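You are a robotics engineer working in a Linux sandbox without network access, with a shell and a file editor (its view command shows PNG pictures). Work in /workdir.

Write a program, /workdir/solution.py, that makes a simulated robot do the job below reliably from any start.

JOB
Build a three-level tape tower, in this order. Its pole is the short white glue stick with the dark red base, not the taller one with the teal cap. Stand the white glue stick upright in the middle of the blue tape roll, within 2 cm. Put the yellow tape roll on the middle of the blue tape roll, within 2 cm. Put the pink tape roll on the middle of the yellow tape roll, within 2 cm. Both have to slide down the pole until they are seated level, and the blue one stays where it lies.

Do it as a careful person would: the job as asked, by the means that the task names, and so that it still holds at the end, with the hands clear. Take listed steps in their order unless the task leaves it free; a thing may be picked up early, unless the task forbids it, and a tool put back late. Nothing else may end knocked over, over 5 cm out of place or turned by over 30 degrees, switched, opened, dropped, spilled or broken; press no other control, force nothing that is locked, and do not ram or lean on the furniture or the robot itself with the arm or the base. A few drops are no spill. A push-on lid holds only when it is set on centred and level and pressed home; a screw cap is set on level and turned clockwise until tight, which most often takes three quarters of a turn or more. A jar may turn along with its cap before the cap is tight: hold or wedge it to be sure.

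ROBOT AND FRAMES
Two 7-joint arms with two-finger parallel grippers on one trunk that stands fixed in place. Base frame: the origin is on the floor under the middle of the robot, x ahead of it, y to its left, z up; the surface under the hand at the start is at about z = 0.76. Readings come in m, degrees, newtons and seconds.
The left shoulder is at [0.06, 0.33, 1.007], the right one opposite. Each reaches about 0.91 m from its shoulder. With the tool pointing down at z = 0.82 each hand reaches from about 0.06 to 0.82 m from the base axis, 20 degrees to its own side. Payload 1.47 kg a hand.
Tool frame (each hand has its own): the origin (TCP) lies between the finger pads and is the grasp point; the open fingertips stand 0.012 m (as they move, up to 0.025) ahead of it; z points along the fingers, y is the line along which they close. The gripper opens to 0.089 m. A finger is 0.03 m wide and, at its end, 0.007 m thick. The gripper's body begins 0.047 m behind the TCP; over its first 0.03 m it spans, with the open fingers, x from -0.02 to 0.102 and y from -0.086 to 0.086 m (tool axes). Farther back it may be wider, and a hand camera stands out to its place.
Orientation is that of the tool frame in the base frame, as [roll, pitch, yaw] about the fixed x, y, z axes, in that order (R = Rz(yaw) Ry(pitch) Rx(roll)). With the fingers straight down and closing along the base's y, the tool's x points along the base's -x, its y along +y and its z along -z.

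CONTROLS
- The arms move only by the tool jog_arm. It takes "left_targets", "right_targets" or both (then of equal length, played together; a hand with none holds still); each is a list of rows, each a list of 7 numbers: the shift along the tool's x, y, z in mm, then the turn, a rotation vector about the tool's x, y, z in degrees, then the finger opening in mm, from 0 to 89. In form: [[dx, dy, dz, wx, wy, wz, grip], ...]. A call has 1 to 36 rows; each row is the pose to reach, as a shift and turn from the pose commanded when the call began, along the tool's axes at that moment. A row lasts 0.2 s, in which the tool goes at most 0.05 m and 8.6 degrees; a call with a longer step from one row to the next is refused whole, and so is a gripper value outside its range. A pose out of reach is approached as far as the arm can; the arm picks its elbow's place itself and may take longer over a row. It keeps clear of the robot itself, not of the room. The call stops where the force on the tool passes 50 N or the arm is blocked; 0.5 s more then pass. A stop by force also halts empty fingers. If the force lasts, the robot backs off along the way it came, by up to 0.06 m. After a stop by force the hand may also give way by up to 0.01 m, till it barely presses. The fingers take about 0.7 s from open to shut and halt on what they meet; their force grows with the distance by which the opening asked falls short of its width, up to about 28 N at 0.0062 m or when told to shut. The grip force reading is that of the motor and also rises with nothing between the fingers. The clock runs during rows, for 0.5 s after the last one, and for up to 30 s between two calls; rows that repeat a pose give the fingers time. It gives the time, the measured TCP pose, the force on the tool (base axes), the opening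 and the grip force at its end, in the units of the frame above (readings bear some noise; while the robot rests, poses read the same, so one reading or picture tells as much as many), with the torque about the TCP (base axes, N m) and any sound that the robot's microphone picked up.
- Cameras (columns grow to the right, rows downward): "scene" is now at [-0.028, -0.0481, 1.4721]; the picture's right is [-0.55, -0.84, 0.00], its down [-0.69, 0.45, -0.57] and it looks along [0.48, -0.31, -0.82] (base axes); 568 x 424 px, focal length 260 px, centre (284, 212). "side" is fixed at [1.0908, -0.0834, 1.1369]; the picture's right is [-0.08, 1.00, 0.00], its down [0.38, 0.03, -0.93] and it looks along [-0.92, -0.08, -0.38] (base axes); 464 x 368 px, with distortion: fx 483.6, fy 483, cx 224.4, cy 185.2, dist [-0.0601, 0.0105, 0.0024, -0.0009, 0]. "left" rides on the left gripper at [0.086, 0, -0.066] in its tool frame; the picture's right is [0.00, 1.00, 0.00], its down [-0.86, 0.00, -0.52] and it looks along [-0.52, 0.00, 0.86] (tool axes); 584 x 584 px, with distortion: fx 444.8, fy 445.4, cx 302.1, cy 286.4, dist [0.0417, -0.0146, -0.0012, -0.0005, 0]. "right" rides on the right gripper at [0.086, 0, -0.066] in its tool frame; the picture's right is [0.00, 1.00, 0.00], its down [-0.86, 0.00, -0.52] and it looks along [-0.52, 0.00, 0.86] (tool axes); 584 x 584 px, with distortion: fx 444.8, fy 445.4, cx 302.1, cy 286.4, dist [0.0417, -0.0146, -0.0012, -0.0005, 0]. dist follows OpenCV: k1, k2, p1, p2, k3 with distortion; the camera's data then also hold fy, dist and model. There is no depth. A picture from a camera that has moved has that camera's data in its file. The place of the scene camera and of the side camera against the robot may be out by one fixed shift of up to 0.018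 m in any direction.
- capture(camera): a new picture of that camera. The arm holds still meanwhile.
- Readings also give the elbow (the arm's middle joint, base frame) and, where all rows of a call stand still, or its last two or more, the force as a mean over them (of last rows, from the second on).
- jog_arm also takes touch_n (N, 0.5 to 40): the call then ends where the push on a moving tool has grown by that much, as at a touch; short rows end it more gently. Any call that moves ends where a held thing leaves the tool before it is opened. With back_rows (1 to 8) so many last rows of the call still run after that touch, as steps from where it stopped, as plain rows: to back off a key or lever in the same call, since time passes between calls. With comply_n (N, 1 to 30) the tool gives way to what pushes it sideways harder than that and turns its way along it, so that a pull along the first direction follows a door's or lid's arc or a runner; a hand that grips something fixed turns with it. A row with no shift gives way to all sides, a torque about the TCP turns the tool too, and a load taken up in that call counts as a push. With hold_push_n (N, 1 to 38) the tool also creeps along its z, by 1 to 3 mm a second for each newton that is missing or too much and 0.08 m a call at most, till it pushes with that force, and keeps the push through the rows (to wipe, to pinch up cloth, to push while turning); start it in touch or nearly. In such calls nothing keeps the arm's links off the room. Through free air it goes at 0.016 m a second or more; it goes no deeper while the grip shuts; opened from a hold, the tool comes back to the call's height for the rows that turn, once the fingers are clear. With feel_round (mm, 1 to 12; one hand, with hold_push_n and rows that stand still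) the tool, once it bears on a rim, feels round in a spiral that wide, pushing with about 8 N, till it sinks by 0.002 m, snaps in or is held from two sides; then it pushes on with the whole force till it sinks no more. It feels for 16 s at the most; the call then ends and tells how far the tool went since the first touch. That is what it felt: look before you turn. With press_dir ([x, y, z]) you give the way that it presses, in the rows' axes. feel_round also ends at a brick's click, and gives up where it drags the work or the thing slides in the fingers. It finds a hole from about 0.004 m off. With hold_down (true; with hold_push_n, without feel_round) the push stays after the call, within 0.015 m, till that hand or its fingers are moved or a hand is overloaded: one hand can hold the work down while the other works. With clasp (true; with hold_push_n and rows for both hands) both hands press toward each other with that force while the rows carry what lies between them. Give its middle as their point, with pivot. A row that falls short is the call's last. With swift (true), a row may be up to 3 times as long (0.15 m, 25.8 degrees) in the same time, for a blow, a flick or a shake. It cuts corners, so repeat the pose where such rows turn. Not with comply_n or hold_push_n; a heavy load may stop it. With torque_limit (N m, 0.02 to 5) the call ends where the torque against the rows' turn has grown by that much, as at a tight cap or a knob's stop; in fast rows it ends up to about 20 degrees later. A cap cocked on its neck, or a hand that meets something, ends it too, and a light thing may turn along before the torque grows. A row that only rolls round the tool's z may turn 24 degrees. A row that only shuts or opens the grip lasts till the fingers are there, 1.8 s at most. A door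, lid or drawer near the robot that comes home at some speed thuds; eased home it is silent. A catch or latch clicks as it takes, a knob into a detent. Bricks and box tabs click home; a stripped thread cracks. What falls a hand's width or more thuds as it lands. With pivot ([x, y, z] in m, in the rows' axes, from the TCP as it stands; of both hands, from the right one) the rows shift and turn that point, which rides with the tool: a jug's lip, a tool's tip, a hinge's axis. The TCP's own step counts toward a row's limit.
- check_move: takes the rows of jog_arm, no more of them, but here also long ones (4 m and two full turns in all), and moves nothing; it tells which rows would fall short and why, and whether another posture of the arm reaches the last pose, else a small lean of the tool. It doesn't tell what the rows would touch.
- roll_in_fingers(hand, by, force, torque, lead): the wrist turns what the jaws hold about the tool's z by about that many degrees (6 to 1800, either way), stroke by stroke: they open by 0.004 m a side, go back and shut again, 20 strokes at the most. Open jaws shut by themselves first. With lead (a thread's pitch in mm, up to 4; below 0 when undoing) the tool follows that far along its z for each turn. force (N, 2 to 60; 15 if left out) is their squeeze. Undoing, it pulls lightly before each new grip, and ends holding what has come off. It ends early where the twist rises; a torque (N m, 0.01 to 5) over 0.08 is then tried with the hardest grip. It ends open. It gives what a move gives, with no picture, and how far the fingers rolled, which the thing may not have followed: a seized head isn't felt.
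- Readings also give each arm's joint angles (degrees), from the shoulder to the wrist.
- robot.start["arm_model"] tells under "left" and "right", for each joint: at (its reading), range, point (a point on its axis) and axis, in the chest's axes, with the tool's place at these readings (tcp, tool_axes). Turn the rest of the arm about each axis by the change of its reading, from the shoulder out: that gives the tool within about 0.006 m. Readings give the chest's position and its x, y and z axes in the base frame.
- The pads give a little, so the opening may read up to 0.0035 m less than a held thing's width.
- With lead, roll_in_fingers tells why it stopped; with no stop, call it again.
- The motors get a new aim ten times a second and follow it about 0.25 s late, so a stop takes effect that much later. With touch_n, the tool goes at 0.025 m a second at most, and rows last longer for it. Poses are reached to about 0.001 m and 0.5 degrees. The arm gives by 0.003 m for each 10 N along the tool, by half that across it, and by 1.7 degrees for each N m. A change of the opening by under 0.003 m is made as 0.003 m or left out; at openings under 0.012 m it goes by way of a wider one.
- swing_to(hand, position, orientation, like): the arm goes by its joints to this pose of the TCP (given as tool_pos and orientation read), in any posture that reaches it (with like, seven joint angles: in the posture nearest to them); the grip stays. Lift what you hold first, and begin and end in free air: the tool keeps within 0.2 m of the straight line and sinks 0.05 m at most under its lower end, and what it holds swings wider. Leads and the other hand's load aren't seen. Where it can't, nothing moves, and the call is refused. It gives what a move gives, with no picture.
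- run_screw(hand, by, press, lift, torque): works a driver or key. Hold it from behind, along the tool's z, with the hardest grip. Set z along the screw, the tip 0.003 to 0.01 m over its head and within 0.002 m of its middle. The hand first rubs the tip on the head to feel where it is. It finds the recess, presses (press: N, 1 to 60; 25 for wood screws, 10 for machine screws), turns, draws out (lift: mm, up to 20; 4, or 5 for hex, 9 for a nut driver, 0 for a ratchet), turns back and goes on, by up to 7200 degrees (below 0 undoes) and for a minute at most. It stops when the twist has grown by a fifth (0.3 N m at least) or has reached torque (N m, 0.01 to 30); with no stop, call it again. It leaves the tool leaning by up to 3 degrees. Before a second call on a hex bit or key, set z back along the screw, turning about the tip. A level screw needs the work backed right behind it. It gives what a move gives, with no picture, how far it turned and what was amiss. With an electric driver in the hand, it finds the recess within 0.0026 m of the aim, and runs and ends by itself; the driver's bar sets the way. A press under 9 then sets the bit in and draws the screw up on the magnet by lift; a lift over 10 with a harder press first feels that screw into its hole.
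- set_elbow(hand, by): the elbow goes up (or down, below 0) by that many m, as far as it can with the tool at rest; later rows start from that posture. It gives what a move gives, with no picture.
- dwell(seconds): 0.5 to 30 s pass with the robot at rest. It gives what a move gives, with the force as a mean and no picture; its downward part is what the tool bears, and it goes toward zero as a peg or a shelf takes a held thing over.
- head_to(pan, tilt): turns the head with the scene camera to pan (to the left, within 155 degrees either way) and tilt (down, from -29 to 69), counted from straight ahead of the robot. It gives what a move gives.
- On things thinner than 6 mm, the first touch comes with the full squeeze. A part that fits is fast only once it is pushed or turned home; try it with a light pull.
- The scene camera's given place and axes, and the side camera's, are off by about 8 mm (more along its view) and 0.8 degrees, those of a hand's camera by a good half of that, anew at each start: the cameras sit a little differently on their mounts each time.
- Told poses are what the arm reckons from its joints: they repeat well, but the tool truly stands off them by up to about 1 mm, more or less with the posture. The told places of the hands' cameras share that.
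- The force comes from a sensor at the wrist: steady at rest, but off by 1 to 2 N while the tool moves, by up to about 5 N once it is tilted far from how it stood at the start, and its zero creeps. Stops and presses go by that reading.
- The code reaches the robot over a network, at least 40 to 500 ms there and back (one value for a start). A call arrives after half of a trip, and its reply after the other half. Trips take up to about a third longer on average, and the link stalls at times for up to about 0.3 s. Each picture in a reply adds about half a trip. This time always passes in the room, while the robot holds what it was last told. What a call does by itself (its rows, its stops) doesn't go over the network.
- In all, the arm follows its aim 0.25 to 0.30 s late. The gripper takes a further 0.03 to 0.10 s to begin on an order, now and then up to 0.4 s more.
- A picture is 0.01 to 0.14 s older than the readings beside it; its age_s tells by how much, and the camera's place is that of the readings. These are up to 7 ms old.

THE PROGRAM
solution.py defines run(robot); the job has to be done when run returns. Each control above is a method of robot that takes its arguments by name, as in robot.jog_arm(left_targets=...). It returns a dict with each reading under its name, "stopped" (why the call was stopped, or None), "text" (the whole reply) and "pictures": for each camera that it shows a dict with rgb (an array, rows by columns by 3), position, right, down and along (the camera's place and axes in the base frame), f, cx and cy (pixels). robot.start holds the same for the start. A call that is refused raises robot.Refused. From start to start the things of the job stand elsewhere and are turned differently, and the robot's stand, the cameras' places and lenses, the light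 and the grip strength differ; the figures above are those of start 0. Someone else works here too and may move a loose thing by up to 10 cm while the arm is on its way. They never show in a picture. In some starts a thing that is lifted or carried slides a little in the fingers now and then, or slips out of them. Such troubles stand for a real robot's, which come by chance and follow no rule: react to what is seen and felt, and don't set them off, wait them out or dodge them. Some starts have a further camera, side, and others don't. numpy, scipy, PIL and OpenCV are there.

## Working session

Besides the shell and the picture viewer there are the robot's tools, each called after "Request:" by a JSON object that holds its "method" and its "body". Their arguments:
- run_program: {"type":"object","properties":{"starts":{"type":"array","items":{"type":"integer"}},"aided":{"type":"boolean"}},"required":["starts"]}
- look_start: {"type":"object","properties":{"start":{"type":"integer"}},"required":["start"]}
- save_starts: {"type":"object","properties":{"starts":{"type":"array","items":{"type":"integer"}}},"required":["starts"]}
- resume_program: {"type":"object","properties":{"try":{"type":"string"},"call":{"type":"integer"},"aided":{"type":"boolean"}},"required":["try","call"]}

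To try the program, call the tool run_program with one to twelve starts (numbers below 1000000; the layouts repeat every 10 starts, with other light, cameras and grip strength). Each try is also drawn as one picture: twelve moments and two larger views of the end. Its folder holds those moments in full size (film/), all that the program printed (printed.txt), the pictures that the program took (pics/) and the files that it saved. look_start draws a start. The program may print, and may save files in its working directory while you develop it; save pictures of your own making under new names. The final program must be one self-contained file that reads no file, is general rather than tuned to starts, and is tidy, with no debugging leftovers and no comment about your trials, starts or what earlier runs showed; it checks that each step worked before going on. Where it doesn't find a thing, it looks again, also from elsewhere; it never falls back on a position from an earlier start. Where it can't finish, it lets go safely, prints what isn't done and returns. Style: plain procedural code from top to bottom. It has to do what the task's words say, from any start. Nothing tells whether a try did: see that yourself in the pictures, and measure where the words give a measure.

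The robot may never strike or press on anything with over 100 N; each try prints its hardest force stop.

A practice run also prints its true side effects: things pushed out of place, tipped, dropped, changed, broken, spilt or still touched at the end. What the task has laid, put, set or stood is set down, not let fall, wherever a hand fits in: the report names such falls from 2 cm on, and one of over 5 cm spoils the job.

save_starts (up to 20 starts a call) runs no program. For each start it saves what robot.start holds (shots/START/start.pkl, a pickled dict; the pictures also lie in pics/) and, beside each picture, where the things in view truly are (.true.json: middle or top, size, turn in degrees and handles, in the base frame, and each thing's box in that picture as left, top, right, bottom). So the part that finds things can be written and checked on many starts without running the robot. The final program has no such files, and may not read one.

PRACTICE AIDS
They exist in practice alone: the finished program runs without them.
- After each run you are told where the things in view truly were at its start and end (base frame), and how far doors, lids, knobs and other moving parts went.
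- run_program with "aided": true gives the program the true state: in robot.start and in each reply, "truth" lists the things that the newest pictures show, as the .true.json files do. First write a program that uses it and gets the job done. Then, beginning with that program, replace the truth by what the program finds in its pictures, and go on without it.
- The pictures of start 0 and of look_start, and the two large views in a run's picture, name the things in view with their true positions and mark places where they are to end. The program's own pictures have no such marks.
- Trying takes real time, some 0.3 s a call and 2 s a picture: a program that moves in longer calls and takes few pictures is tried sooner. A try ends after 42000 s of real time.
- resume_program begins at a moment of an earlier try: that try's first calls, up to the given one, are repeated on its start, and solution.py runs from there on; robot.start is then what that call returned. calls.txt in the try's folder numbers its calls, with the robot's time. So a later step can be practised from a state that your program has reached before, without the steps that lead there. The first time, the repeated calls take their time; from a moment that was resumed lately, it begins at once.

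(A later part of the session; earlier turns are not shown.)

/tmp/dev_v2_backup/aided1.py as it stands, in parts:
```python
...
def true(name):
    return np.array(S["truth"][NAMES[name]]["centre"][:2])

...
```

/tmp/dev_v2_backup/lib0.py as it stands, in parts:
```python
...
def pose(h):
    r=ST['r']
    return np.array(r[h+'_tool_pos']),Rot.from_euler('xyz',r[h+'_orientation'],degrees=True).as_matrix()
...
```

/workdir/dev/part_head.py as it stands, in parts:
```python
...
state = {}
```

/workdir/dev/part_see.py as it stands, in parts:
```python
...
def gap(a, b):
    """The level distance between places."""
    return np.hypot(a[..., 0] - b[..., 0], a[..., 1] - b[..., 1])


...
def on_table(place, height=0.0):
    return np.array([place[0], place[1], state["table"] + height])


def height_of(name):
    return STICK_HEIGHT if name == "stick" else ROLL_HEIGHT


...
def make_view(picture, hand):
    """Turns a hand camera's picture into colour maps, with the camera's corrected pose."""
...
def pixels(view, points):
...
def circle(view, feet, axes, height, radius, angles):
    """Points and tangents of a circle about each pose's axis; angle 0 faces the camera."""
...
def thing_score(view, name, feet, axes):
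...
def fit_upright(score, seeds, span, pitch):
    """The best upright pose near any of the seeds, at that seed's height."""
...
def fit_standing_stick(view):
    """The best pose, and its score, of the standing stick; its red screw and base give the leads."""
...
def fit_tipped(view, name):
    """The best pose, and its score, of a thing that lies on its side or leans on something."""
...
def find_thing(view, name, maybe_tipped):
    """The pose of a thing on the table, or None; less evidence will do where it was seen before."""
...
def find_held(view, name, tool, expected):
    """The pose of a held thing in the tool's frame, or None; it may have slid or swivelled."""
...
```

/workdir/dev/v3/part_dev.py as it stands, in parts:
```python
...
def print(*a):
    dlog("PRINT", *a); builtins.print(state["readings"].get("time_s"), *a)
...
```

Request:
{"method": "run_program", "body": {"starts": [63,70,71,72,73,74,75,76,77,78,79], "aided": true}}

```text
start 63: the program ran to its end; ended at 180 s after 105 calls; force stops 0; side effects: none; picture: runs/018_start63/film.png
truly, at the start (base frame, m): empty glue stick middle [0.722, 0.013, 0.797], turned 82.0 degrees; white craft table top [0.85, 0.3, 0.76], turned -90.0 degrees; yellow washi tape middle [0.659, 0.199, 0.767], turned -13.0 degrees; blue washi tape middle [0.681, 0.098, 0.767], turned -90.0 degrees; pink washi tape middle [0.472, -0.087, 0.767], turned 173.0 degrees; green washi tape middle [0.483, 0.22, 0.767], turned -90.0 degrees; ink blending tool middle [0.72, -0.15, 0.797], turned -90.0 degrees; coral ink pad lid middle [0.712, -0.232, 0.773], turned -97.0 degrees; coral ink pad middle [0.712, -0.232, 0.767], turned -97.0 degrees; paste spatula middle [0.792, -0.072, 0.769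], turned 6.0 degrees; teal ink pad lid middle [0.707, -0.331, 0.773], turned -85.0 degrees; teal ink pad middle [0.707, -0.331, 0.767], turned -85.0 degrees
truly, at the end (base frame, m): empty glue stick middle [0.681, 0.098, 0.797], turned 87.0 degrees; white craft table top [0.85, 0.3, 0.76], turned -90.0 degrees; yellow washi tape middle [0.682, 0.097, 0.782], turned -41.0 degrees; blue washi tape middle [0.681, 0.098, 0.767], turned -90.0 degrees; pink washi tape middle [0.681, 0.099, 0.797], turned -142.0 degrees; green washi tape middle [0.483, 0.22, 0.767], turned -90.0 degrees; black ink pad lid middle [0.716, -0.435, 0.773], turned -74.0 degrees; heart print wing cutout middle [0.7, 0.531, 0.761], its own corners [[0.685, 0.552, 0.76], [0.676, 0.52, 0.761], [0.713, 0.497, 0.765], [0.727, 0.557, 0.76]], 100% lying open; black ink pad middle [0.716, -0.435, 0.767], turned -74.0 degrees; teal ink pad lid middle [0.707, -0.331, 0.773], turned -85.0 degrees; seven-leaf sprig cutout middle [0.709, 0.558, 0.762], its own corners [[0.682, 0.576, 0.763], [0.691, 0.55, 0.762], [0.727, 0.541, 0.762], [0.736, 0.563, 0.762]], 100% lying open; small lace butterfly middle [0.715, 0.54, 0.762], its own corners [[0.691, 0.56, 0.761], [0.691, 0.52, 0.762], [0.736, 0.511, 0.763], [0.741, 0.565, 0.761]], 100% lying open; teal ink pad middle [0.707, -0.331, 0.767], turned -85.0 degrees; long rose cutout middle [0.734, 0.548, 0.761], its own corners [[0.693, 0.576, 0.761], [0.721, 0.531, 0.761], [0.78, 0.526, 0.761], [0.716, 0.581, 0.761]], 100% lying open; spotted lace butterfly middle [0.746, 0.552, 0.763], its own corners [[0.724, 0.572, 0.763], [0.724, 0.532, 0.763], [0.765, 0.514, 0.763], [0.765, 0.59, 0.763]], 100% lying open; jar lid middle [0.785, 0.423, 0.809], turned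 -78.0 degrees
179.6 The tower stands.

start 70: the program ran to its end; ended at 164 s after 100 calls; force stops 0; side effects: none; picture: runs/018_start70/film.png
truly, at the start (base frame, m): empty glue stick middle [0.588, -0.257, 0.797], turned 156.0 degrees; yellow washi tape middle [0.519, -0.156, 0.767], turned -119.0 degrees; blue washi tape middle [0.628, -0.16, 0.767], turned -90.0 degrees; pink washi tape middle [0.436, -0.076, 0.767], turned 11.0 degrees; green washi tape middle [0.57, 0.075, 0.767], turned -90.0 degrees; ink blending tool middle [0.72, -0.15, 0.797], turned -90.0 degrees; paste spatula middle [0.791, -0.072, 0.769], turned 6.0 degrees; rainbow binder page middle [0.855, 0.121, 0.761], its own corners [[0.75, 0.194, 0.761], [0.75, 0.048, 0.761], [0.96, 0.048, 0.761], [0.96, 0.193, 0.761]], 100% lying open; teal ink pad lid middle [0.707, -0.331, 0.773], turned -85.0 degrees; teal ink pad middle [0.707, -0.331, 0.767], turned -85.0 degrees; black ink pad lid middle [0.716, -0.435, 0.773], turned -74.0 degrees; leaf stencil middle [0.84, 0.271, 0.761], its own corners [[0.76, 0.344, 0.761], [0.767, 0.191, 0.762], [0.919, 0.198, 0.762], [0.912, 0.351, 0.762]], 100% lying open; coral ink pad lid middle [0.712, -0.232, 0.773], turned -97.0 degrees; black ink pad middle [0.716, -0.435, 0.767], turned -74.0 degrees; tall verse card middle [0.848, 0.267, 0.761], its own corners [[0.801, 0.303, 0.761], [0.801, 0.23, 0.761], [0.895, 0.23, 0.761], [0.895, 0.303, 0.761]], 100% lying open; coral ink pad middle [0.712, -0.232, 0.767], turned -97.0 degrees
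truly, at the end (base frame, m): empty glue stick middle [0.629, -0.16, 0.797], turned -175.0 degrees; white craft table top [0.85, 0.3, 0.76], turned -90.0 degrees; yellow washi tape middle [0.629, -0.16, 0.782], turned -123.0 degrees; blue washi tape middle [0.628, -0.16, 0.767], turned -90.0 degrees; pink washi tape middle [0.629, -0.159, 0.797], turned 14.0 degrees; black ink pad lid middle [0.716, -0.435, 0.773], turned -74.0 degrees; heart print wing cutout middle [0.7, 0.531, 0.761], its own corners [[0.685, 0.552, 0.76], [0.676, 0.52, 0.761], [0.713, 0.497, 0.765], [0.727, 0.557, 0.76]], 100% lying open; black ink pad middle [0.716, -0.435, 0.767], turned -74.0 degrees; teal ink pad lid middle [0.707, -0.331, 0.773], turned -85.0 degrees; seven-leaf sprig cutout middle [0.709, 0.558, 0.762], its own corners [[0.682, 0.576, 0.763], [0.691, 0.549, 0.762], [0.727, 0.541, 0.762], [0.736, 0.563, 0.762]], 100% lying open; small lace butterfly middle [0.715, 0.54, 0.762], its own corners [[0.691, 0.56, 0.761], [0.691, 0.519, 0.762], [0.736, 0.511, 0.763], [0.741, 0.564, 0.761]], 100% lying open; long rose cutout middle [0.734, 0.548, 0.761], its own corners [[0.693, 0.576, 0.761], [0.721, 0.531, 0.761], [0.78, 0.526, 0.761], [0.716, 0.581, 0.761]], 100% lying open; spotted lace butterfly middle [0.746, 0.552, 0.763], its own corners [[0.724, 0.572, 0.763], [0.724, 0.532, 0.763], [0.765, 0.514, 0.763], [0.765, 0.59, 0.763]], 100% lying open; jar lid middle [0.785, 0.423, 0.809], turned -78.0 degrees; texture paste jar middle [0.785, 0.423, 0.786], turned -78.0 degrees; coral ink pad lid middle [0.712, -0.232, 0.773], turned -97.0 degrees
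164.1 The tower stands.

start 71: the program ran to its end; ended at 193 s after 116 calls; force stops 0; side effects: none; picture: runs/018_start71/film.png
truly, at the start (base frame, m): empty glue stick middle [0.756, -0.033, 0.797], turned -68.0 degrees; white craft table top [0.95, 0.3, 0.76], turned -90.0 degrees; yellow washi tape middle [0.559, 0.258, 0.767], turned -112.0 degrees; blue washi tape middle [0.617, -0.078, 0.767], turned -90.0 degrees; pink washi tape middle [0.518, -0.038, 0.767], turned 125.0 degrees; green washi tape middle [0.67, 0.34, 0.767], turned -90.0 degrees; ink blending tool middle [0.82, -0.15, 0.797], turned -90.0 degrees; coral ink pad lid middle [0.812, -0.232, 0.773], turned -97.0 degrees
truly, at the end (base frame, m): empty glue stick middle [0.617, -0.078, 0.797], turned -67.0 degrees; white craft table top [0.95, 0.3, 0.76], turned -90.0 degrees; yellow washi tape middle [0.618, -0.078, 0.782], turned -141.0 degrees; blue washi tape middle [0.617, -0.078, 0.767], turned -90.0 degrees; pink washi tape middle [0.617, -0.078, 0.797], turned -42.0 degrees; green washi tape middle [0.67, 0.34, 0.767], turned -90.0 degrees
193.2 The tower stands.

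start 72: the program ran to its end; ended at 187 s after 112 calls; force stops 0; side effects: none; picture: runs/018_start72/film.png
truly, at the start (base frame, m): empty glue stick middle [0.575, 0.0, 0.797], turned 17.0 degrees; white craft table top [0.9, 0.25, 0.76], turned -90.0 degrees; yellow washi tape middle [0.68, 0.194, 0.767], turned 91.0 degrees; blue washi tape middle [0.491, 0.173, 0.767], turned -90.0 degrees; pink washi tape middle [0.496, -0.029, 0.767], turned -177.0 degrees; green washi tape middle [0.62, 0.335, 0.767], turned -90.0 degrees; ink blending tool middle [0.77, -0.2, 0.797], turned -90.0 degrees; paste spatula middle [0.841, -0.122, 0.769], turned 6.0 degrees; coral ink pad lid middle [0.762, -0.282, 0.773], turned -97.0 degrees; coral ink pad middle [0.762, -0.282, 0.767], turned -97.0 degrees; teal ink pad lid middle [0.757, -0.381, 0.773], turned -85.0 degrees; teal ink pad middle [0.757, -0.381, 0.767], turned -85.0 degrees; heart print wing cutout middle [0.75, 0.481, 0.761], its own corners [[0.735, 0.502, 0.76], [0.726, 0.47, 0.761], [0.763, 0.447, 0.765], [0.777, 0.507, 0.76]], 100% lying open; small lace butterfly middle [0.765, 0.49, 0.762], its own corners [[0.741, 0.51, 0.761], [0.741, 0.469, 0.762], [0.786, 0.461, 0.763], [0.791, 0.514, 0.761]], 100% lying open; jar lid middle [0.835, 0.373, 0.809], turned -78.0 degrees; rainbow binder page middle [0.905, 0.071, 0.761], its own corners [[0.8, 0.144, 0.761], [0.8, -0.002, 0.761], [1.01, -0.002, 0.761], [1.01, 0.143, 0.761]], 100% lying open
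truly, at the end (base frame, m): empty glue stick middle [0.492, 0.174, 0.797], turned 90.0 degrees; white craft table top [0.9, 0.25, 0.76], turned -90.0 degrees; yellow washi tape middle [0.493, 0.173, 0.782], turned 84.0 degrees; blue washi tape middle [0.491, 0.173, 0.767], turned -90.0 degrees; pink washi tape middle [0.492, 0.174, 0.797], turned -141.0 degrees; green washi tape middle [0.62, 0.335, 0.767], turned -90.0 degrees; heart print wing cutout middle [0.75, 0.481, 0.761], its own corners [[0.735, 0.502, 0.76], [0.726, 0.47, 0.761], [0.763, 0.447, 0.765], [0.777, 0.507, 0.76]], 100% lying open; teal ink pad lid middle [0.757, -0.381, 0.773], turned -85.0 degrees; black ink pad lid middle [0.766, -0.485, 0.773], turned -74.0 degrees; seven-leaf sprig cutout middle [0.759, 0.508, 0.762], its own corners [[0.732, 0.526, 0.763], [0.741, 0.499, 0.762], [0.777, 0.491, 0.762], [0.786, 0.513, 0.762]], 100% lying open; teal ink pad middle [0.757, -0.381, 0.767], turned -85.0 degrees; black ink pad middle [0.766, -0.485, 0.767], turned -74.0 degrees; small lace butterfly middle [0.765, 0.49, 0.762], its own corners [[0.741, 0.51, 0.761], [0.741, 0.469, 0.762], [0.786, 0.461, 0.763], [0.791, 0.514, 0.761]], 100% lying open
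187.2 The tower stands.

start 73: the program ran to its end; ended at 178 s after 108 calls; force stops 0; side effects: none; picture: runs/018_start73/film.png
truly, at the start (base frame, m): empty glue stick middle [0.722, 0.013, 0.797], turned 82.0 degrees; white craft table top [0.85, 0.3, 0.76], turned -90.0 degrees; yellow washi tape middle [0.659, 0.199, 0.767], turned -13.0 degrees; blue washi tape middle [0.681, 0.098, 0.767], turned -90.0 degrees; pink washi tape middle [0.472, -0.087, 0.767], turned 173.0 degrees; ink blending tool middle [0.72, -0.15, 0.797], turned -90.0 degrees; green washi tape middle [0.483, 0.22, 0.767], turned -90.0 degrees; coral ink pad lid middle [0.712, -0.232, 0.773], turned -97.0 degrees; coral ink pad middle [0.712, -0.232, 0.767], turned -97.0 degrees; teal ink pad lid middle [0.707, -0.331, 0.773], turned -85.0 degrees; teal ink pad middle [0.707, -0.331, 0.767], turned -85.0 degrees; paste spatula middle [0.791, -0.072, 0.769], turned 6.0 degrees; amen stamp middle [0.788, -0.312, 0.771], turned -99.0 degrees; heart stamp middle [0.838, -0.272, 0.771], turned -76.0 degrees; black ink pad lid middle [0.716, -0.435, 0.773], turned -74.0 degrees; black ink pad middle [0.716, -0.435, 0.767], turned -74.0 degrees
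truly, at the end (base frame, m): empty glue stick middle [0.681, 0.099, 0.797], turned 87.0 degrees; white craft table top [0.85, 0.3, 0.76], turned -90.0 degrees; yellow washi tape middle [0.684, 0.099, 0.782], turned -41.0 degrees; blue washi tape middle [0.681, 0.097, 0.767], turned -90.0 degrees; pink washi tape middle [0.681, 0.099, 0.797], turned -142.0 degrees; green washi tape middle [0.483, 0.22, 0.767], turned -90.0 degrees; black ink pad lid middle [0.716, -0.435, 0.773], turned -74.0 degrees; heart print wing cutout middle [0.7, 0.531, 0.761], its own corners [[0.685, 0.552, 0.76], [0.676, 0.52, 0.761], [0.713, 0.497, 0.765], [0.727, 0.557, 0.76]], 100% lying open; black ink pad middle [0.716, -0.435, 0.767], turned -74.0 degrees; seven-leaf sprig cutout middle [0.709, 0.558, 0.762], its own corners [[0.682, 0.576, 0.763], [0.691, 0.549, 0.762], [0.727, 0.541, 0.762], [0.736, 0.563, 0.762]], 100% lying open; teal ink pad lid middle [0.707, -0.331, 0.773], turned -85.0 degrees; small lace butterfly middle [0.715, 0.54, 0.762], its own corners [[0.691, 0.56, 0.761], [0.691, 0.519, 0.762], [0.736, 0.511, 0.763], [0.741, 0.564, 0.761]], 100% lying open; teal ink pad middle [0.707, -0.331, 0.767], turned -85.0 degrees; spotted lace butterfly middle [0.746, 0.552, 0.763], its own corners [[0.724, 0.572, 0.763], [0.724, 0.532, 0.763], [0.765, 0.514, 0.763], [0.765, 0.59, 0.763]], 100% lying open; jar lid middle [0.785, 0.423, 0.809], turned -78.0 degrees; texture paste jar middle [0.785, 0.423, 0.786], turned -78.0 degrees
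178.1 The tower stands.

start 74: the program ran to its end; ended at 229 s after 112 calls; force stops 0; side effects: none; picture: runs/018_start74/film.png
truly, at the start (base frame, m): empty glue stick middle [0.67, -0.096, 0.797], turned -57.0 degrees; white craft table top [0.9, 0.3, 0.76], turned -90.0 degrees; yellow washi tape middle [0.536, -0.009, 0.767], turned -45.0 degrees; blue washi tape middle [0.504, -0.127, 0.767], turned -90.0 degrees; pink washi tape middle [0.462, 0.04, 0.767], turned 12.0 degrees; green washi tape middle [0.62, 0.174, 0.767], turned -90.0 degrees
truly, at the end (base frame, m): empty glue stick middle [0.505, -0.128, 0.797], turned -54.0 degrees; white craft table top [0.9, 0.3, 0.76], turned -90.0 degrees; yellow washi tape middle [0.506, -0.128, 0.782], turned -94.0 degrees; blue washi tape middle [0.504, -0.127, 0.767], turned -90.0 degrees; pink washi tape middle [0.504, -0.127, 0.797], turned 2.0 degrees; heart print wing cutout middle [0.75, 0.531, 0.761], its own corners [[0.735, 0.552, 0.76], [0.726, 0.52, 0.761], [0.763, 0.497, 0.765], [0.777, 0.557, 0.76]], 100% lying open; green washi tape middle [0.62, 0.174, 0.767], turned -90.0 degrees; black ink pad lid middle [0.766, -0.435, 0.773], turned -74.0 degrees; seven-leaf sprig cutout middle [0.759, 0.558, 0.762], its own corners [[0.732, 0.576, 0.763], [0.741, 0.549, 0.762], [0.777, 0.541, 0.762], [0.786, 0.563, 0.762]], 100% lying open; small lace butterfly middle [0.765, 0.54, 0.762], its own corners [[0.741, 0.56, 0.761], [0.741, 0.519, 0.762], [0.786, 0.511, 0.763], [0.791, 0.564, 0.761]], 100% lying open; teal ink pad lid middle [0.757, -0.331, 0.773], turned -85.0 degrees
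229.2 The tower stands.

start 75: the program ran to its end; ended at 324 s after 171 calls; force stops 0; side effects: none; picture: runs/018_start75/film.png
truly, at the start (base frame, m): empty glue stick middle [0.735, 0.228, 0.797], turned 143.0 degrees; white craft table top [0.9, 0.35, 0.76], turned -90.0 degrees; yellow washi tape middle [0.69, 0.074, 0.767], turned 51.0 degrees; blue washi tape middle [0.596, -0.217, 0.767], turned -90.0 degrees; pink washi tape middle [0.526, -0.128, 0.767], turned -160.0 degrees; teal ink pad lid middle [0.757, -0.281, 0.773], turned -85.0 degrees; heart print wing cutout middle [0.75, 0.581, 0.761], its own corners [[0.735, 0.602, 0.76], [0.726, 0.57, 0.761], [0.763, 0.547, 0.765], [0.777, 0.607, 0.76]], 100% lying open; coral ink pad lid middle [0.762, -0.182, 0.773], turned -97.0 degrees; teal ink pad middle [0.757, -0.281, 0.767], turned -85.0 degrees; seven-leaf sprig cutout middle [0.759, 0.608, 0.762], its own corners [[0.732, 0.626, 0.763], [0.741, 0.599, 0.762], [0.777, 0.591, 0.762], [0.786, 0.613, 0.762]], 100% lying open; coral ink pad middle [0.762, -0.182, 0.767], turned -97.0 degrees; small lace butterfly middle [0.765, 0.59, 0.762], its own corners [[0.741, 0.61, 0.761], [0.741, 0.569, 0.762], [0.786, 0.561, 0.763], [0.791, 0.614, 0.761]], 100% lying open; ink blending tool middle [0.77, -0.1, 0.797], turned -90.0 degrees; long rose cutout middle [0.784, 0.598, 0.761], its own corners [[0.743, 0.626, 0.761], [0.771, 0.581, 0.761], [0.83, 0.576, 0.761], [0.766, 0.631, 0.761]], 100% lying open; black ink pad lid middle [0.766, -0.385, 0.773], turned -74.0 degrees; thin-veined lace butterfly middle [0.793, 0.602, 0.762], its own corners [[0.773, 0.622, 0.763], [0.773, 0.586, 0.763], [0.813, 0.573, 0.762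], [0.804, 0.635, 0.762]], 100% lying open
truly, at the end (base frame, m): empty glue stick middle [0.598, -0.219, 0.797], turned 65.0 degrees; white craft table top [0.9, 0.35, 0.76], turned -90.0 degrees; yellow washi tape middle [0.598, -0.22, 0.782], turned -50.0 degrees; blue washi tape middle [0.597, -0.219, 0.767], turned -90.0 degrees; pink washi tape middle [0.598, -0.219, 0.797], turned 167.0 degrees; green washi tape middle [0.62, 0.185, 0.767], turned -90.0 degrees; black ink pad lid middle [0.766, -0.385, 0.773], turned -74.0 degrees; heart print wing cutout middle [0.75, 0.581, 0.761], its own corners [[0.735, 0.602, 0.76], [0.726, 0.57, 0.761], [0.763, 0.547, 0.765], [0.777, 0.607, 0.76]], 100% lying open; black ink pad middle [0.766, -0.385, 0.767], turned -74.0 degrees
160.3 Setback: the glue stick does not go down to its seat
323.5 The tower stands.

start 76: the program ran to its end; ended at 227 s after 115 calls; force stops 0; side effects: none; picture: runs/018_start76/film.png
truly, at the start (base frame, m): empty glue stick middle [0.683, 0.156, 0.797], turned -119.0 degrees; white craft table top [0.85, 0.35, 0.76], turned -90.0 degrees; yellow washi tape middle [0.614, 0.336, 0.767], turned -16.0 degrees; blue washi tape middle [0.418, 0.124, 0.767], turned -90.0 degrees; pink washi tape middle [0.592, -0.092, 0.767], turned 33.0 degrees; green washi tape middle [0.57, 0.223, 0.767], turned -90.0 degrees; ink blending tool middle [0.72, -0.1, 0.797], turned -90.0 degrees; coral ink pad lid middle [0.712, -0.182, 0.773], turned -97.0 degrees; coral ink pad middle [0.712, -0.182, 0.767], turned -97.0 degrees; teal ink pad lid middle [0.707, -0.281, 0.773], turned -85.0 degrees; teal ink pad middle [0.707, -0.281, 0.767], turned -85.0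 degrees; paste spatula middle [0.792, -0.022, 0.769], turned 6.0 degrees; jar lid middle [0.785, 0.473, 0.809], turned -78.0 degrees
truly, at the end (base frame, m): empty glue stick middle [0.418, 0.124, 0.797], turned 87.0 degrees; white craft table top [0.85, 0.35, 0.76], turned -90.0 degrees; yellow washi tape middle [0.418, 0.125, 0.782], turned 174.0 degrees; blue washi tape middle [0.418, 0.124, 0.767], turned -90.0 degrees; pink washi tape middle [0.419, 0.124, 0.797], turned -98.0 degrees; green washi tape middle [0.57, 0.223, 0.767], turned -90.0 degrees; black ink pad lid middle [0.716, -0.385, 0.773], turned -74.0 degrees; black ink pad middle [0.716, -0.385, 0.767], turned -74.0 degrees; heart print wing cutout middle [0.7, 0.581, 0.761], its own corners [[0.685, 0.602, 0.76], [0.676, 0.57, 0.761], [0.713, 0.547, 0.765], [0.727, 0.607, 0.76]], 100% lying open; small lace butterfly middle [0.715, 0.59, 0.762], its own corners [[0.691, 0.61, 0.761], [0.691, 0.569, 0.762], [0.736, 0.561, 0.763], [0.741, 0.614, 0.761]], 100% lying open; seven-leaf sprig cutout middle [0.709, 0.608, 0.762], its own corners [[0.682, 0.626, 0.763], [0.691, 0.599, 0.762], [0.727, 0.591, 0.762], [0.736, 0.613, 0.762]], 100% lying open; teal ink pad lid middle [0.707, -0.281, 0.773], turned -85.0 degrees; teal ink pad middle [0.707, -0.281, 0.767], turned -85.0 degrees; jar lid middle [0.785, 0.473, 0.809], turned -78.0 degrees; long rose cutout middle [0.734, 0.598, 0.761], its own corners [[0.693, 0.626, 0.761], [0.721, 0.581, 0.761], [0.78, 0.576, 0.761], [0.716, 0.631, 0.761]], 100% lying open; spotted lace butterfly middle [0.746, 0.602, 0.763], its own corners [[0.724, 0.622, 0.763], [0.724, 0.582, 0.763], [0.765, 0.564, 0.763], [0.765, 0.64, 0.763]], 100% lying open
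226.4 The tower stands.

start 77: the program ran to its end; ended at 182 s after 106 calls; force stops 0; side effects: none; picture: runs/018_start77/film.png
truly, at the start (base frame, m): empty glue stick middle [0.615, 0.185, 0.797], turned 132.0 degrees; white craft table top [0.85, 0.35, 0.76], turned -90.0 degrees; yellow washi tape middle [0.459, 0.317, 0.767], turned 169.0 degrees; blue washi tape middle [0.502, 0.169, 0.767], turned -90.0 degrees; pink washi tape middle [0.432, -0.014, 0.767], turned -131.0 degrees; green washi tape middle [0.538, 0.27, 0.767], turned -90.0 degrees; ink blending tool middle [0.72, -0.1, 0.797], turned -90.0 degrees; heart print wing cutout middle [0.7, 0.581, 0.761], its own corners [[0.685, 0.602, 0.76], [0.676, 0.57, 0.761], [0.713, 0.547, 0.765], [0.727, 0.607, 0.76]], 100% lying open; small lace butterfly middle [0.715, 0.59, 0.762], its own corners [[0.691, 0.61, 0.761], [0.691, 0.569, 0.762], [0.736, 0.561, 0.763], [0.741, 0.614, 0.761]], 100% lying open; seven-leaf sprig cutout middle [0.709, 0.608, 0.762], its own corners [[0.682, 0.626, 0.763], [0.691, 0.599, 0.762], [0.727, 0.591, 0.762], [0.736, 0.613, 0.762]], 100% lying open; jar lid middle [0.785, 0.473, 0.809], turned -78.0 degrees; coral ink pad lid middle [0.712, -0.182, 0.773], turned -97.0 degrees; long rose cutout middle [0.734, 0.598, 0.761], its own corners [[0.693, 0.626, 0.761], [0.721, 0.581, 0.761], [0.78, 0.576, 0.761], [0.716, 0.631, 0.761]], 100% lying open; texture paste jar middle [0.785, 0.473, 0.786], turned -78.0 degrees; coral ink pad middle [0.712, -0.182, 0.767], turned -97.0 degrees; thin-veined lace butterfly middle [0.743, 0.602, 0.762], its own corners [[0.723, 0.622, 0.763], [0.723, 0.586, 0.763], [0.763, 0.573, 0.762], [0.754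, 0.635, 0.762]], 100% lying open
truly, at the end (base frame, m): empty glue stick middle [0.502, 0.168, 0.797], turned 7.0 degrees; white craft table top [0.85, 0.35, 0.76], turned -90.0 degrees; yellow washi tape middle [0.503, 0.168, 0.782], turned 126.0 degrees; blue washi tape middle [0.502, 0.169, 0.767], turned -90.0 degrees; pink washi tape middle [0.502, 0.168, 0.797], turned -113.0 degrees; green washi tape middle [0.538, 0.27, 0.767], turned -90.0 degrees; black ink pad lid middle [0.716, -0.385, 0.773], turned -74.0 degrees; black ink pad middle [0.716, -0.385, 0.767], turned -74.0 degrees; heart print wing cutout middle [0.7, 0.581, 0.761], its own corners [[0.685, 0.602, 0.76], [0.676, 0.57, 0.761], [0.713, 0.547, 0.765], [0.727, 0.607, 0.76]], 100% lying open; small lace butterfly middle [0.715, 0.59, 0.762], its own corners [[0.691, 0.61, 0.761], [0.691, 0.569, 0.762], [0.736, 0.561, 0.763], [0.741, 0.614, 0.761]], 100% lying open; seven-leaf sprig cutout middle [0.709, 0.608, 0.762], its own corners [[0.682, 0.626, 0.763], [0.691, 0.599, 0.762], [0.727, 0.591, 0.762], [0.736, 0.613, 0.762]], 100% lying open; teal ink pad lid middle [0.707, -0.281, 0.773], turned -85.0 degrees; jar lid middle [0.785, 0.473, 0.809], turned -78.0 degrees; spotted lace butterfly middle [0.746, 0.602, 0.763], its own corners [[0.724, 0.622, 0.763], [0.724, 0.582, 0.763], [0.765, 0.564, 0.763], [0.765, 0.64, 0.763]], 100% lying open; texture paste jar middle [0.785, 0.473, 0.786], turned -78.0 degrees
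182.2 The tower stands.

start 78: the program ran to its end; ended at 176 s after 110 calls; force stops 0; side effects: none; picture: runs/018_start78/film.png
truly, at the start (base frame, m): empty glue stick middle [0.646, -0.218, 0.797], turned -131.0 degrees; white craft table top [0.9, 0.3, 0.76], turned -90.0 degrees; yellow washi tape middle [0.472, 0.18, 0.767], turned 149.0 degrees; blue washi tape middle [0.712, 0.008, 0.767], turned -90.0 degrees; pink washi tape middle [0.493, 0.038, 0.767], turned -26.0 degrees; green washi tape middle [0.62, 0.152, 0.767], turned -90.0 degrees
truly, at the end (base frame, m): empty glue stick middle [0.712, 0.008, 0.797], turned -114.0 degrees; white craft table top [0.9, 0.3, 0.76], turned -90.0 degrees; yellow washi tape middle [0.713, 0.007, 0.782], turned 122.0 degrees; blue washi tape middle [0.712, 0.008, 0.767], turned -90.0 degrees; pink washi tape middle [0.712, 0.008, 0.797], turned -59.0 degrees; heart print wing cutout middle [0.75, 0.531, 0.761], its own corners [[0.735, 0.552, 0.76], [0.726, 0.52, 0.761], [0.763, 0.497, 0.765], [0.777, 0.557, 0.76]], 100% lying open; black ink pad lid middle [0.766, -0.435, 0.773], turned -74.0 degrees; black ink pad middle [0.766, -0.435, 0.767], turned -74.0 degrees; teal ink pad lid middle [0.757, -0.331, 0.773], turned -85.0 degrees; seven-leaf sprig cutout middle [0.759, 0.558, 0.762], its own corners [[0.732, 0.576, 0.763], [0.741, 0.549, 0.762], [0.777, 0.541, 0.762], [0.786, 0.563, 0.762]], 100% lying open; small lace butterfly middle [0.765, 0.54, 0.762], its own corners [[0.741, 0.56, 0.761], [0.741, 0.519, 0.762], [0.786, 0.511, 0.763], [0.791, 0.564, 0.761]], 100% lying open; green washi tape middle [0.62, 0.152, 0.767], turned -90.0 degrees; teal ink pad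 middle [0.757, -0.331, 0.767], turned -85.0 degrees
175.8 The tower stands.

start 79: the program ran to its end; ended at 231 s after 144 calls; force stops 0; side effects: none; picture: runs/018_start79/film.png
truly, at the start (base frame, m): empty glue stick middle [0.782, 0.144, 0.797], turned 174.0 degrees; white craft table top [0.95, 0.3, 0.76], turned -90.0 degrees; yellow washi tape middle [0.555, 0.347, 0.767], turned -49.0 degrees; blue washi tape middle [0.712, 0.007, 0.767], turned -90.0 degrees; pink washi tape middle [0.631, -0.175, 0.767], turned -129.0 degrees; green washi tape middle [0.67, 0.286, 0.767], turned -90.0 degrees; heart print wing cutout middle [0.8, 0.531, 0.761], its own corners [[0.785, 0.552, 0.76], [0.776, 0.52, 0.761], [0.813, 0.497, 0.765], [0.827, 0.557, 0.76]], 100% lying open; jar lid middle [0.885, 0.423, 0.809], turned -78.0 degrees; small lace butterfly middle [0.815, 0.54, 0.762], its own corners [[0.791, 0.56, 0.761], [0.791, 0.519, 0.762], [0.836, 0.51, 0.763], [0.841, 0.564, 0.761]], 100% lying open
truly, at the end (base frame, m): empty glue stick middle [0.712, 0.007, 0.797], turned 142.0 degrees; white craft table top [0.95, 0.3, 0.76], turned -90.0 degrees; yellow washi tape middle [0.713, 0.008, 0.782], turned 139.0 degrees; blue washi tape middle [0.712, 0.007, 0.767], turned -90.0 degrees; pink washi tape middle [0.712, 0.008, 0.797], turned -117.0 degrees; green washi tape middle [0.67, 0.286, 0.767], turned -90.0 degrees
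125.9 Setback: the left hand did not get to where it was sent
230.8 The tower stands.
```

```bash
cd /workdir/runs; F='s/\[(.stick., \(\[[^]]*\], [0-9]*\)).*(.blue., \(\[[^]]*\]\).*/stick \1 blue \2/'; grep -vE "^\* (fit_tipped)" 018_start75/detail.txt | sed -e "$F" | cut -c1-190 | awk '/\* plan/{n++} n>=1' | awk '/PRINT/{exit} 1' | grep -E "pic|held|lower|plan|where|stopped" | tail -42; echo -----; grep -B12 -A6 "PRINT Setback" 018_start79/detail.txt | sed -e "$F" | cut -c1-190
```

```text
* plan ['stick'] -> ['left', [0.729, 0.2289, 0.8181, -8.5904, 30.0], [[-0.023, -0.0, 0.0532], [0.5, 0.0, -0.866]], None, 'arr'] 0.3s
 #32 pic 12 succeeds>next_step>transfer>take stick [0.735, 0.228, 0.797], 0 blue [0.596, -0.217, 0.767]
    where {'stick': [0.7163, 0.2286, 0.763, [0.2576, -0.0109, 0.9662]], 'yellow': [0.6938, 0.0778, 0.7597], 'green': [0.621, 0.1859, 0.7605], 'blue': [0.5958, -0.2171, 0.7605], 'pink': [0.52
 #37 pic 13 next_step>transfer>stack>see_hold stick [0.734, 0.227, 0.826], 0 blue [0.596, -0.217, 0.767]
* find_held ['stick'] -> [[-0.0265, -0.0001, 0.0551], [0.6188, 0.0025, -0.7855]] 0.4s
 #49 pic 14 next_step>transfer>stack>see_hold stick [0.594, -0.182, 0.831], 8 blue [0.596, -0.217, 0.767]
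* find_held ['stick'] -> [[-0.0268, 0.0008, 0.0548], [0.623, -0.0123, -0.7822]] 0.4s
    where {'stick': [0.5933, -0.1767, 0.7605], 'yellow': [0.6938, 0.0778, 0.7597], 'green': [0.621, 0.1859, 0.7605], 'blue': [0.5958, -0.2172, 0.7605], 'pink': [0.5239, -0.1233, 0.7597]} ['b
 #51 pic 15 next_step>transfer>stack>see_hold stick [0.597, -0.223, 0.83], 9 blue [0.596, -0.217, 0.767]
* find_held ['stick'] -> [[-0.0271, 0.0012, 0.0548], [0.6243, -0.0109, -0.7811]] 0.3s
  #53 110.8 l n7 [ 0.5963 -0.2046  0.8306] [180 -39 -86] j [ 12  60  41  77  -6  27 -52] o 0.0187 F [0.0, 0.1, 0.8] stopped in row 7 (left hand): the force on the tool changed by as much as 
* lower ['left', 'stick'] -> 0.0103 2.5s
 #57 pic 16 next_step>transfer>stack>see_hold stick [0.595, -0.183, 0.83], 9 blue [0.596, -0.218, 0.767]
* find_held ['stick'] -> [[-0.0266, 0.0005, 0.0542], [0.6285, -0.0065, -0.7778]] 0.3s
    where {'stick': [0.5925, -0.1779, 0.7605], 'yellow': [0.6938, 0.0778, 0.7597], 'green': [0.621, 0.1859, 0.7605], 'blue': [0.5962, -0.2176, 0.7605], 'pink': [0.5239, -0.1233, 0.7597]} ['b
 #59 pic 17 next_step>transfer>stack>see_hold stick [0.598, -0.222, 0.829], 9 blue [0.596, -0.218, 0.767]
* find_held ['stick'] -> [[-0.0268, -0.0009, 0.0545], [0.6222, 0.0158, -0.7827]] 0.4s
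  #61 123.1 l n8 [ 0.5947 -0.2046  0.8303] [180 -39 -86] j [ 12  59  41  77  -6  27 -52] o 0.0187 F [0.1, -0.1, 0.5] stopped in row 8 (left hand): the force on the tool changed by as much as
* lower ['left', 'stick'] -> 0.0105 2.9s
 #64 pic 18 next_step>transfer>stack>see_hold stick [0.593, -0.184, 0.83], 8 blue [0.596, -0.218, 0.767]
* find_held ['stick'] -> [[-0.0266, 0.0006, 0.0541], [0.6251, -0.0087, -0.7805]] 0.4s
    where {'stick': [0.5932, -0.1779, 0.7605], 'yellow': [0.6938, 0.0778, 0.7597], 'green': [0.621, 0.1859, 0.7605], 'blue': [0.5963, -0.2178, 0.7605], 'pink': [0.5239, -0.1233, 0.7597]} ['b
 #66 pic 19 next_step>transfer>stack>see_hold stick [0.598, -0.223, 0.83], 9 blue [0.596, -0.218, 0.767]
* find_held ['stick'] -> [[-0.0271, -0.0007, 0.0555], [0.618, 0.014, -0.786]] 0.3s
  #68 134.1 l n7 [ 0.5949 -0.2052  0.8304] [180 -38 -85] j [ 13  59  40  77  -6  27 -51] o 0.0187 F [0.2, -0.1, 0.8] stopped in row 7 (left hand): the force on the tool changed by as much as
* lower ['left', 'stick'] -> 0.0096 2.8s
 #72 pic 20 next_step>transfer>stack>see_hold stick [0.593, -0.183, 0.831], 8 blue [0.597, -0.219, 0.767]
* find_held ['stick'] -> [[-0.0266, 0.0006, 0.0545], [0.6248, -0.008, -0.7808]] 0.3s
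    where {'stick': [0.5932, -0.1781, 0.7605], 'yellow': [0.6938, 0.0778, 0.7597], 'green': [0.621, 0.1859, 0.7605], 'blue': [0.5964, -0.2184, 0.7605], 'pink': [0.5239, -0.1233, 0.7597]} ['b
 #74 pic 21 next_step>transfer>stack>see_hold stick [0.597, -0.224, 0.83], 8 blue [0.597, -0.219, 0.767]
* find_held ['stick'] -> [[-0.0268, 0.001, 0.0555], [0.6117, -0.0144, -0.791]] 0.4s
  #76 146.4 l n8 [ 0.5957 -0.2065  0.8306] [-180  -38  -85] j [ 14  59  40  76  -6  28 -51] o 0.0187 F [0.0, 0.3, 0.9] stopped in row 8 (left hand): the force on the tool changed by as much 
* lower ['left', 'stick'] -> 0.0098 3.2s
 #80 pic 22 next_step>transfer>stack>see_hold stick [0.595, -0.183, 0.831], 8 blue [0.597, -0.219, 0.767]
* find_held ['stick'] -> [[-0.0262, -0.0009, 0.0545], [0.6214, 0.0148, -0.7833]] 0.3s
    where {'stick': [0.5937, -0.1782, 0.7605], 'yellow': [0.6938, 0.0778, 0.7597], 'green': [0.621, 0.1859, 0.7605], 'blue': [0.5966, -0.2189, 0.7605], 'pink': [0.5239, -0.1233, 0.7597]} ['b
 #82 pic 23 next_step>transfer>stack>see_hold stick [0.596, -0.224, 0.83], 8 blue [0.597, -0.219, 0.767]
* find_held ['stick'] -> [[-0.0273, 0.0008, 0.0547], [0.6254, -0.0123, -0.7802]] 0.4s
  #84 158.8 l n8 [ 0.597  -0.2059  0.8305] [180 -39 -86] j [ 13  60  41  76  -6  28 -53] o 0.0187 F [0.0, 0.2, 0.9] stopped in row 8 (left hand): the force on the tool changed by as much as 
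* lower ['left', 'stick'] -> 0.0102 3.1s
-----
  #71 116.0 l n4 [0.6194 0.1695 0.8168] [-180  -10  -14] j [ 22  26  -6 111   4  33   0] o 0.0408 F [0.2, 0.4, -0.1]  
  #72 117.4 l n4 [0.6335 0.1339 0.8163] [180 -10 -17] j [ 23  30  -4 105   3  35   0] o 0.0408 F [0.0, 0.3, -0.1]  
  #73 118.7 l n4 [0.6465 0.0978 0.8171] [180 -10 -20] j [24 34 -3 98  2 38  0] o 0.0408 F [0.2, 0.6, 0.2]  
  #74 120.1 l n4 [0.6599 0.0617 0.8164] [-180  -10  -24] j [26 39 -2 90  1 41  0] o 0.0408 F [0.1, 0.3, 0.1]  
  #75 121.7 l n5 [0.6606 0.0624 0.8673] [180 -10 -23] j [26 35 -2 88  2 48  0] o 0.0408 F [0.2, 0.2, -0.1]  
  #76 123.1 l n4 [0.6738 0.0264 0.8667] [180 -10 -26] j [27 40 -1 79  1 51  0] o 0.0408 F [-0.2, 0.4, -0.2]  
  #77 124.1 l n2 [0.6733 0.0264 0.8759] [180 -10 -26] j [27 40 -1 78  1 52 -1] o 0.0408 F [0.1, 0.4, -0.1]  
 #78 pic 21 next_step>transfer>stack>see_hold stick [0.712, 0.007, 0.797], 0 blue [0.712, 0.007, 0.767]
* find_held ['yellow'] -> [[-0.0003, -0.0004, 0.0268], [0.0055, -0.0206, -0.9998]] 0.3s
* read_tower [1] -> True 0.1s
    where {'stick': [0.7123, 0.0077, 0.7595], 'blue': [0.7122, 0.007, 0.7595], 'yellow': [0.6763, 0.0253, 0.7595], 'green': [0.6699, 0.2858, 0.7595], 'pink': [0.6278, -0.1701, 0.7605]} ['blu
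  #79 125.9 l n4 [0.6925 0.0174 0.8746] [-180    0  -26] j [27 59 -1 42  0 79  0] o 0.0408 F [0.6, 0.3, 0.0]  
PRINT Setback: the left hand did not get to where it was sent
 #80 pic 22 empty_hand>succeeds>put_down_nearby>see_hold stick [0.712, 0.007, 0.797], 0 blue [0.712, 0.007, 0.767]
* find_held ['yellow'] -> [[-0.0001, -0.0006, 0.0266], [0.0031, 0.0047, -1.0]] 0.3s
  #81 128.4 l n6 [0.6798 0.0426 0.8662] [-180    0  -62] j [ 22  50   5  60  -4  70 -35] o 0.0408 F [0.1, 0.2, -0.1]  
  #82 130.2 l n6 [0.6667 0.0555 0.8162] [180   0 -97] j [ 17  49  11  71 -10  61 -68] o 0.0408 F [0.1, 0.2, 0.2]  
  #83 131.3 l n2 [0.6673 0.0558 0.8261] [180   0 -97] j [ 17  48  12  70 -10  62 -68] o 0.0408 F [0.1, 0.2, -0.3]  
  #84 133.1 l n6 [0.6492 0.0491 0.8261] [-180    0 -133] j [ 13  46  19  76 -15  60 -99] o 0.0408 F [0.2, 0.6, 0.1]  
```

```bash
cd /workdir/dev; cat > t16.py <<'EOF'
import sys,pickle,cv2,numpy as np, final as F
short=lambda t:{"empty glue stick":"stick"}.get(t["name"],t["name"].replace(" washi tape",""))
def draw(im,v,name,pose,col,k,o):
    f,a=pose[0][None],pose[1][None]
    rings=[(0,F.STICK_RADIUS),(F.BAND_HEIGHT,F.STICK_RADIUS),(F.STICK_HEIGHT,F.MOUTH_RADIUS)] if name=='stick' else [(F.ROLL_HEIGHT,F.ROLL_RADIUS),(F.ROLL_HEIGHT,F.CORE_RADIUS),(0,F.ROLL_RADIUS)]
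    for h,r in rings:
        u,w=F.pixels(v,F.circle(v,f,a,h,r,np.arange(0,360,12))[0])
        for x,y in zip(u[0],w[0]): cv2.circle(im,(int((x-o[0]+.5)*k),int((y-o[1]+.5)*k)),1,col,-1)
tiles=[]
for arg in sys.argv[1:]:
    d,i,name=arg.split(':'); e=pickle.load(open(f'/workdir/runs/{d}/log.pkl','rb'))[int(i)]
    F.state.update(table=e['table'],mount={e['hand']:e['mount']},where={},built=[]); v=F.make_view(e['pic'],e['hand'])
    t=[t for t in e['truth'] if short(t)==name][0]; true=(np.array(t['centre'])-F.height_of(name)/2*F.UP,F.UP)
    if e['load']:
        h=F.find_held(v,name,e['pose'],e['held']); fit=(e['pose'][0]+e['pose'][1]@h[0],e['pose'][1]@h[1])
    else: fit=F.find_thing(v,name,True)
    sc=lambda p:F.thing_score(v,name,p[0][None],p[1][None])[0]
    up=F.fit_upright(lambda *p:F.thing_score(v,name,*p),true[0]+np.outer(np.linspace(-.002,.002,5),F.UP),.002,.0005)
    print(arg,'tilt',t.get('tilt'),'fit',fit[0].round(4),fit[1].round(3),round(sc(fit),3),'| best upright near truth',up[0][0].round(4),round(up[1],3),'mount',e['mount'].round(4))
    u,w=F.pixels(v,np.array(t['centre'])[None,None]); o=(int(np.clip(u[0,0]-130,0,324)),int(np.clip(w[0,0]-130,0,324))); k=2
    im=cv2.resize(np.ascontiguousarray(e['pic']['rgb'][o[1]:o[1]+260,o[0]:o[0]+260,::-1]),None,fx=k,fy=k,interpolation=cv2.INTER_CUBIC)
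    draw(im,v,name,fit,(0,0,255),k,o); draw(im,v,name,up[0],(0,200,0),k,o); tiles.append(im)
cv2.imwrite('/workdir/view/a.png',np.hstack(tiles))
EOF
python3 t16.py 018_start75:12:stick 018_start75:13:stick 018_start79:21:yellow; grep -E "find_held|plan" ../runs/018_start79/detail.txt | cut -c1-160 | sed -n 6,9p; grep -E " pic 2[012] " ../runs/018_start79/detail.txt | grep -o "('yellow[^)]*)"
```

```text
018_start75:12:stick tilt 0 fit [0.7354 0.2281 0.7605] [0. 0. 1.] 0.492 | best upright near truth [0.7355 0.2281 0.7612] 0.492 mount [ 0.0027  0.001  -0.0075  0.0039  0.0002  0.0014]
018_start75:13:stick tilt 0 fit [0.7236 0.2288 0.7869] [ 0.139 -0.025  0.99 ] 0.502 | best upright near truth [0.7343 0.2271 0.7879] 0.524 mount [ 0.0027  0.001  -0.0075  0.0039  0.0002  0.0014]
018_start79:21:yellow tilt 10 fit [0.6773 0.0248 0.8494] [-0.141  0.095  0.986] 0.812 | best upright near truth [0.675  0.0262 0.8466] 0.575 mount [ 0.0015  0.0056  0.0092 -0.0006  0.0084 -0.0078]
* find_held ['yellow'] -> [[-0.0016, -0.0004, 0.0274], [0.1708, -0.0032, -0.9853]] 0.3s
* find_held ['yellow'] -> [[-0.0003, -0.0004, 0.0268], [0.0055, -0.0206, -0.9998]] 0.3s
* find_held ['yellow'] -> [[-0.0001, -0.0006, 0.0266], [0.0031, 0.0047, -1.0]] 0.3s
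* plan ['yellow'] -> ['right', [0.6269, 0.0293, 0.789, 32.3691, 20.0], [[-0.0063, 0.0, 0.0291], [0.342, 0.0, -0.9397]], None, 'arr'] 0.4s
('yellow', [0.556, 0.348, 0.797], 0)
('yellow', [0.676, 0.025, 0.857], 10)
('yellow', [0.693, 0.018, 0.855], 0)
```

View /workdir/view/a.png

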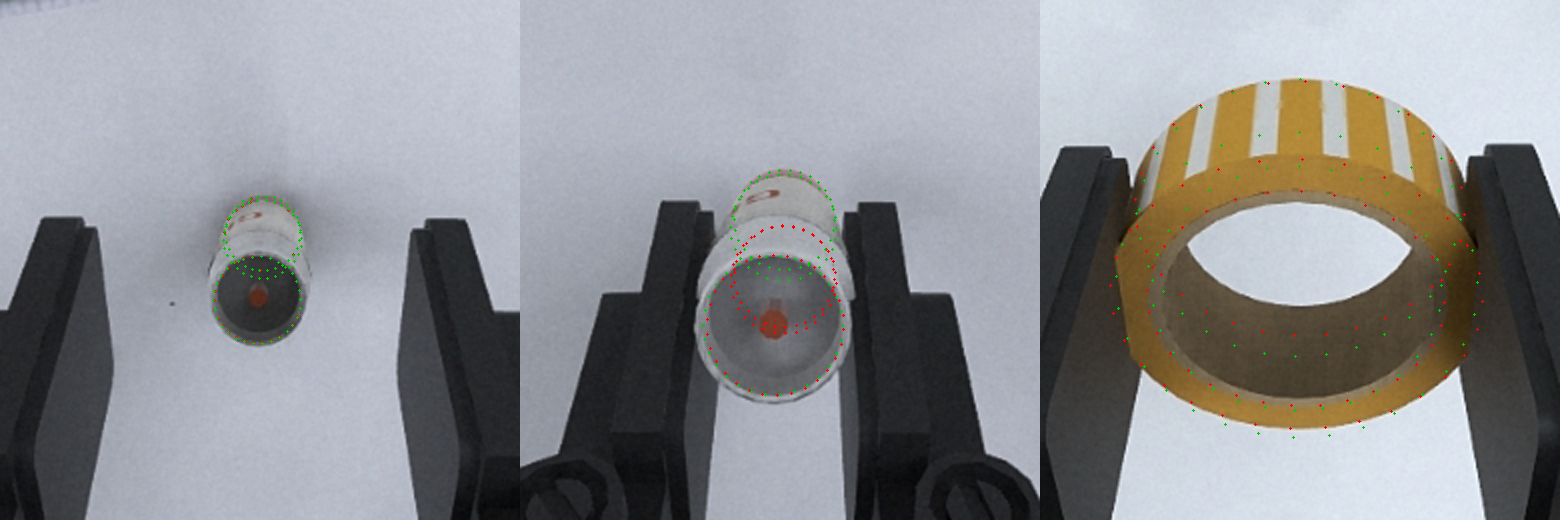

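```bash
cd /workdir/dev; cat > t17.py <<'EOF'
import pickle,glob,sys,numpy as np, final as F
short=lambda t:{"empty glue stick":"stick"}.get(t["name"],t["name"].replace(" washi tape",""))
rows=[]
for k,d in enumerate(sorted(glob.glob('/workdir/runs/0*/log.pkl'))):
    if k%2!=int(sys.argv[1]) or d<'/workdir/runs/007': continue
    for i,e in enumerate(pickle.load(open(d,'rb'))):
        if e['load'] or e['mount'] is None or not e['truth'] or 'stick' in e['built'] or not('locate' in e['tag'] or 'take' in e['tag'] or 'inspect' in e['tag']): continue
        T={short(t):t for t in e['truth']}; t=T.get('stick')
        if not t or ('blue' in T and F.gap(np.array(t['centre']),np.array(T['blue']['centre']))<.008 and t['tilt']<5): continue
        F.state.update(table=e['table'],mount={e['hand']:e['mount']},where={},built=[]); v=F.make_view(e['pic'],e['hand'])
        c=np.array(t['centre']); u,w=F.pixels(v,c[None,None])
        if not(60<u[0,0]<520 and 50<w[0,0]<400): continue
        if t['tilt']<3: F.state['where']['stick']=(F.on_table(c),F.UP)
        if 'blue' in T: F.state['where']['blue']=(F.on_table(T['blue']['centre']),F.UP)
        up=F.fit_standing_stick(v); tp=F.fit_tipped(v,'stick')
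        ang=np.degrees(np.arctan2(F.gap(v['eye'],c),v['eye'][2]-e['table']))
        rows.append((d[14:-8],i,t['tilt'],ang,up[1],tp[1],np.degrees(np.arccos(tp[0][1][2]))))
pickle.dump(rows,open(f'/tmp/r{sys.argv[1]}.pkl','wb'))
EOF
cat > t17b.py <<'EOF'
import pickle,numpy as np
R=pickle.load(open('/tmp/r0.pkl','rb'))+pickle.load(open('/tmp/r1.pkl','rb')); A=np.array([r[2:] for r in R],float)
U=A[A[:,0]<3]
for lo,hi in ((0,10),(10,14),(14,18),(18,24),(24,32),(32,70)):
    s=U[(U[:,1]>=lo)&(U[:,1]<hi)]
    if len(s): print(lo,hi,len(s),'upright min/med',s[:,2].min().round(2),np.median(s[:,2]).round(2),'tipped-upright max/90%',(s[:,3]-s[:,2]).max().round(2),np.percentile(s[:,3]-s[:,2],90).round(2))
T=A[A[:,0]>=3]
for lo,hi in ((3,50),(50,200)):
    s=T[(T[:,0]>=lo)&(T[:,0]<hi)]; print('tipped',lo,hi,len(s),'upright max',s[:,2].max().round(2),'tipped 10%/med',np.percentile(s[:,3],[10,50]).round(2))
print([(r[0],r[1],r[2],round(r[4],2),round(r[5],2),round(r[6])) for r in R if 3<=r[2]<50][:20])
EOF
(python3 t17.py 0 & python3 t17.py 1; wait); python3 t17b.py; grep -A1 "pic 12 " ../runs/018_start75/detail.txt | tail -1 | cut -c1-200
```

```text
0 10 69 upright min/med 0.49 0.54 tipped-upright max/90% 0.02 -0.07
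10 14 28 upright min/med 0.49 0.53 tipped-upright max/90% -0.21 -0.28
14 18 15 upright min/med 0.41 0.58 tipped-upright max/90% -0.16 -0.27
18 24 37 upright min/med 0.56 0.62 tipped-upright max/90% -0.34 -0.37
24 32 25 upright min/med 0.57 0.67 tipped-upright max/90% -0.29 -0.39
* fit_tipped ['stick'] -> [[[0.7163, 0.2286, 0.763], [0.2576, -0.0109, 0.9662]], 0.4973] 0.4sTraceback (most recent call last):
  File "/workdir/dev/t17b.py", line 9, in <module>
    s=T[(T[:,0]>=lo)&(T[:,0]<hi)]; print('tipped',lo,hi,len(s),'upright max',s[:,2].max().round(2),'tipped 10%/med',np.percentile(s[:,3],[10,50]).round(2))
                                                                             ~~~~~~~~~~^^
    return umr_maximum(a, axis, None, out, keepdims, initial, where)
ValueError: zero-size array to reduction operation maximum which has no identity
```

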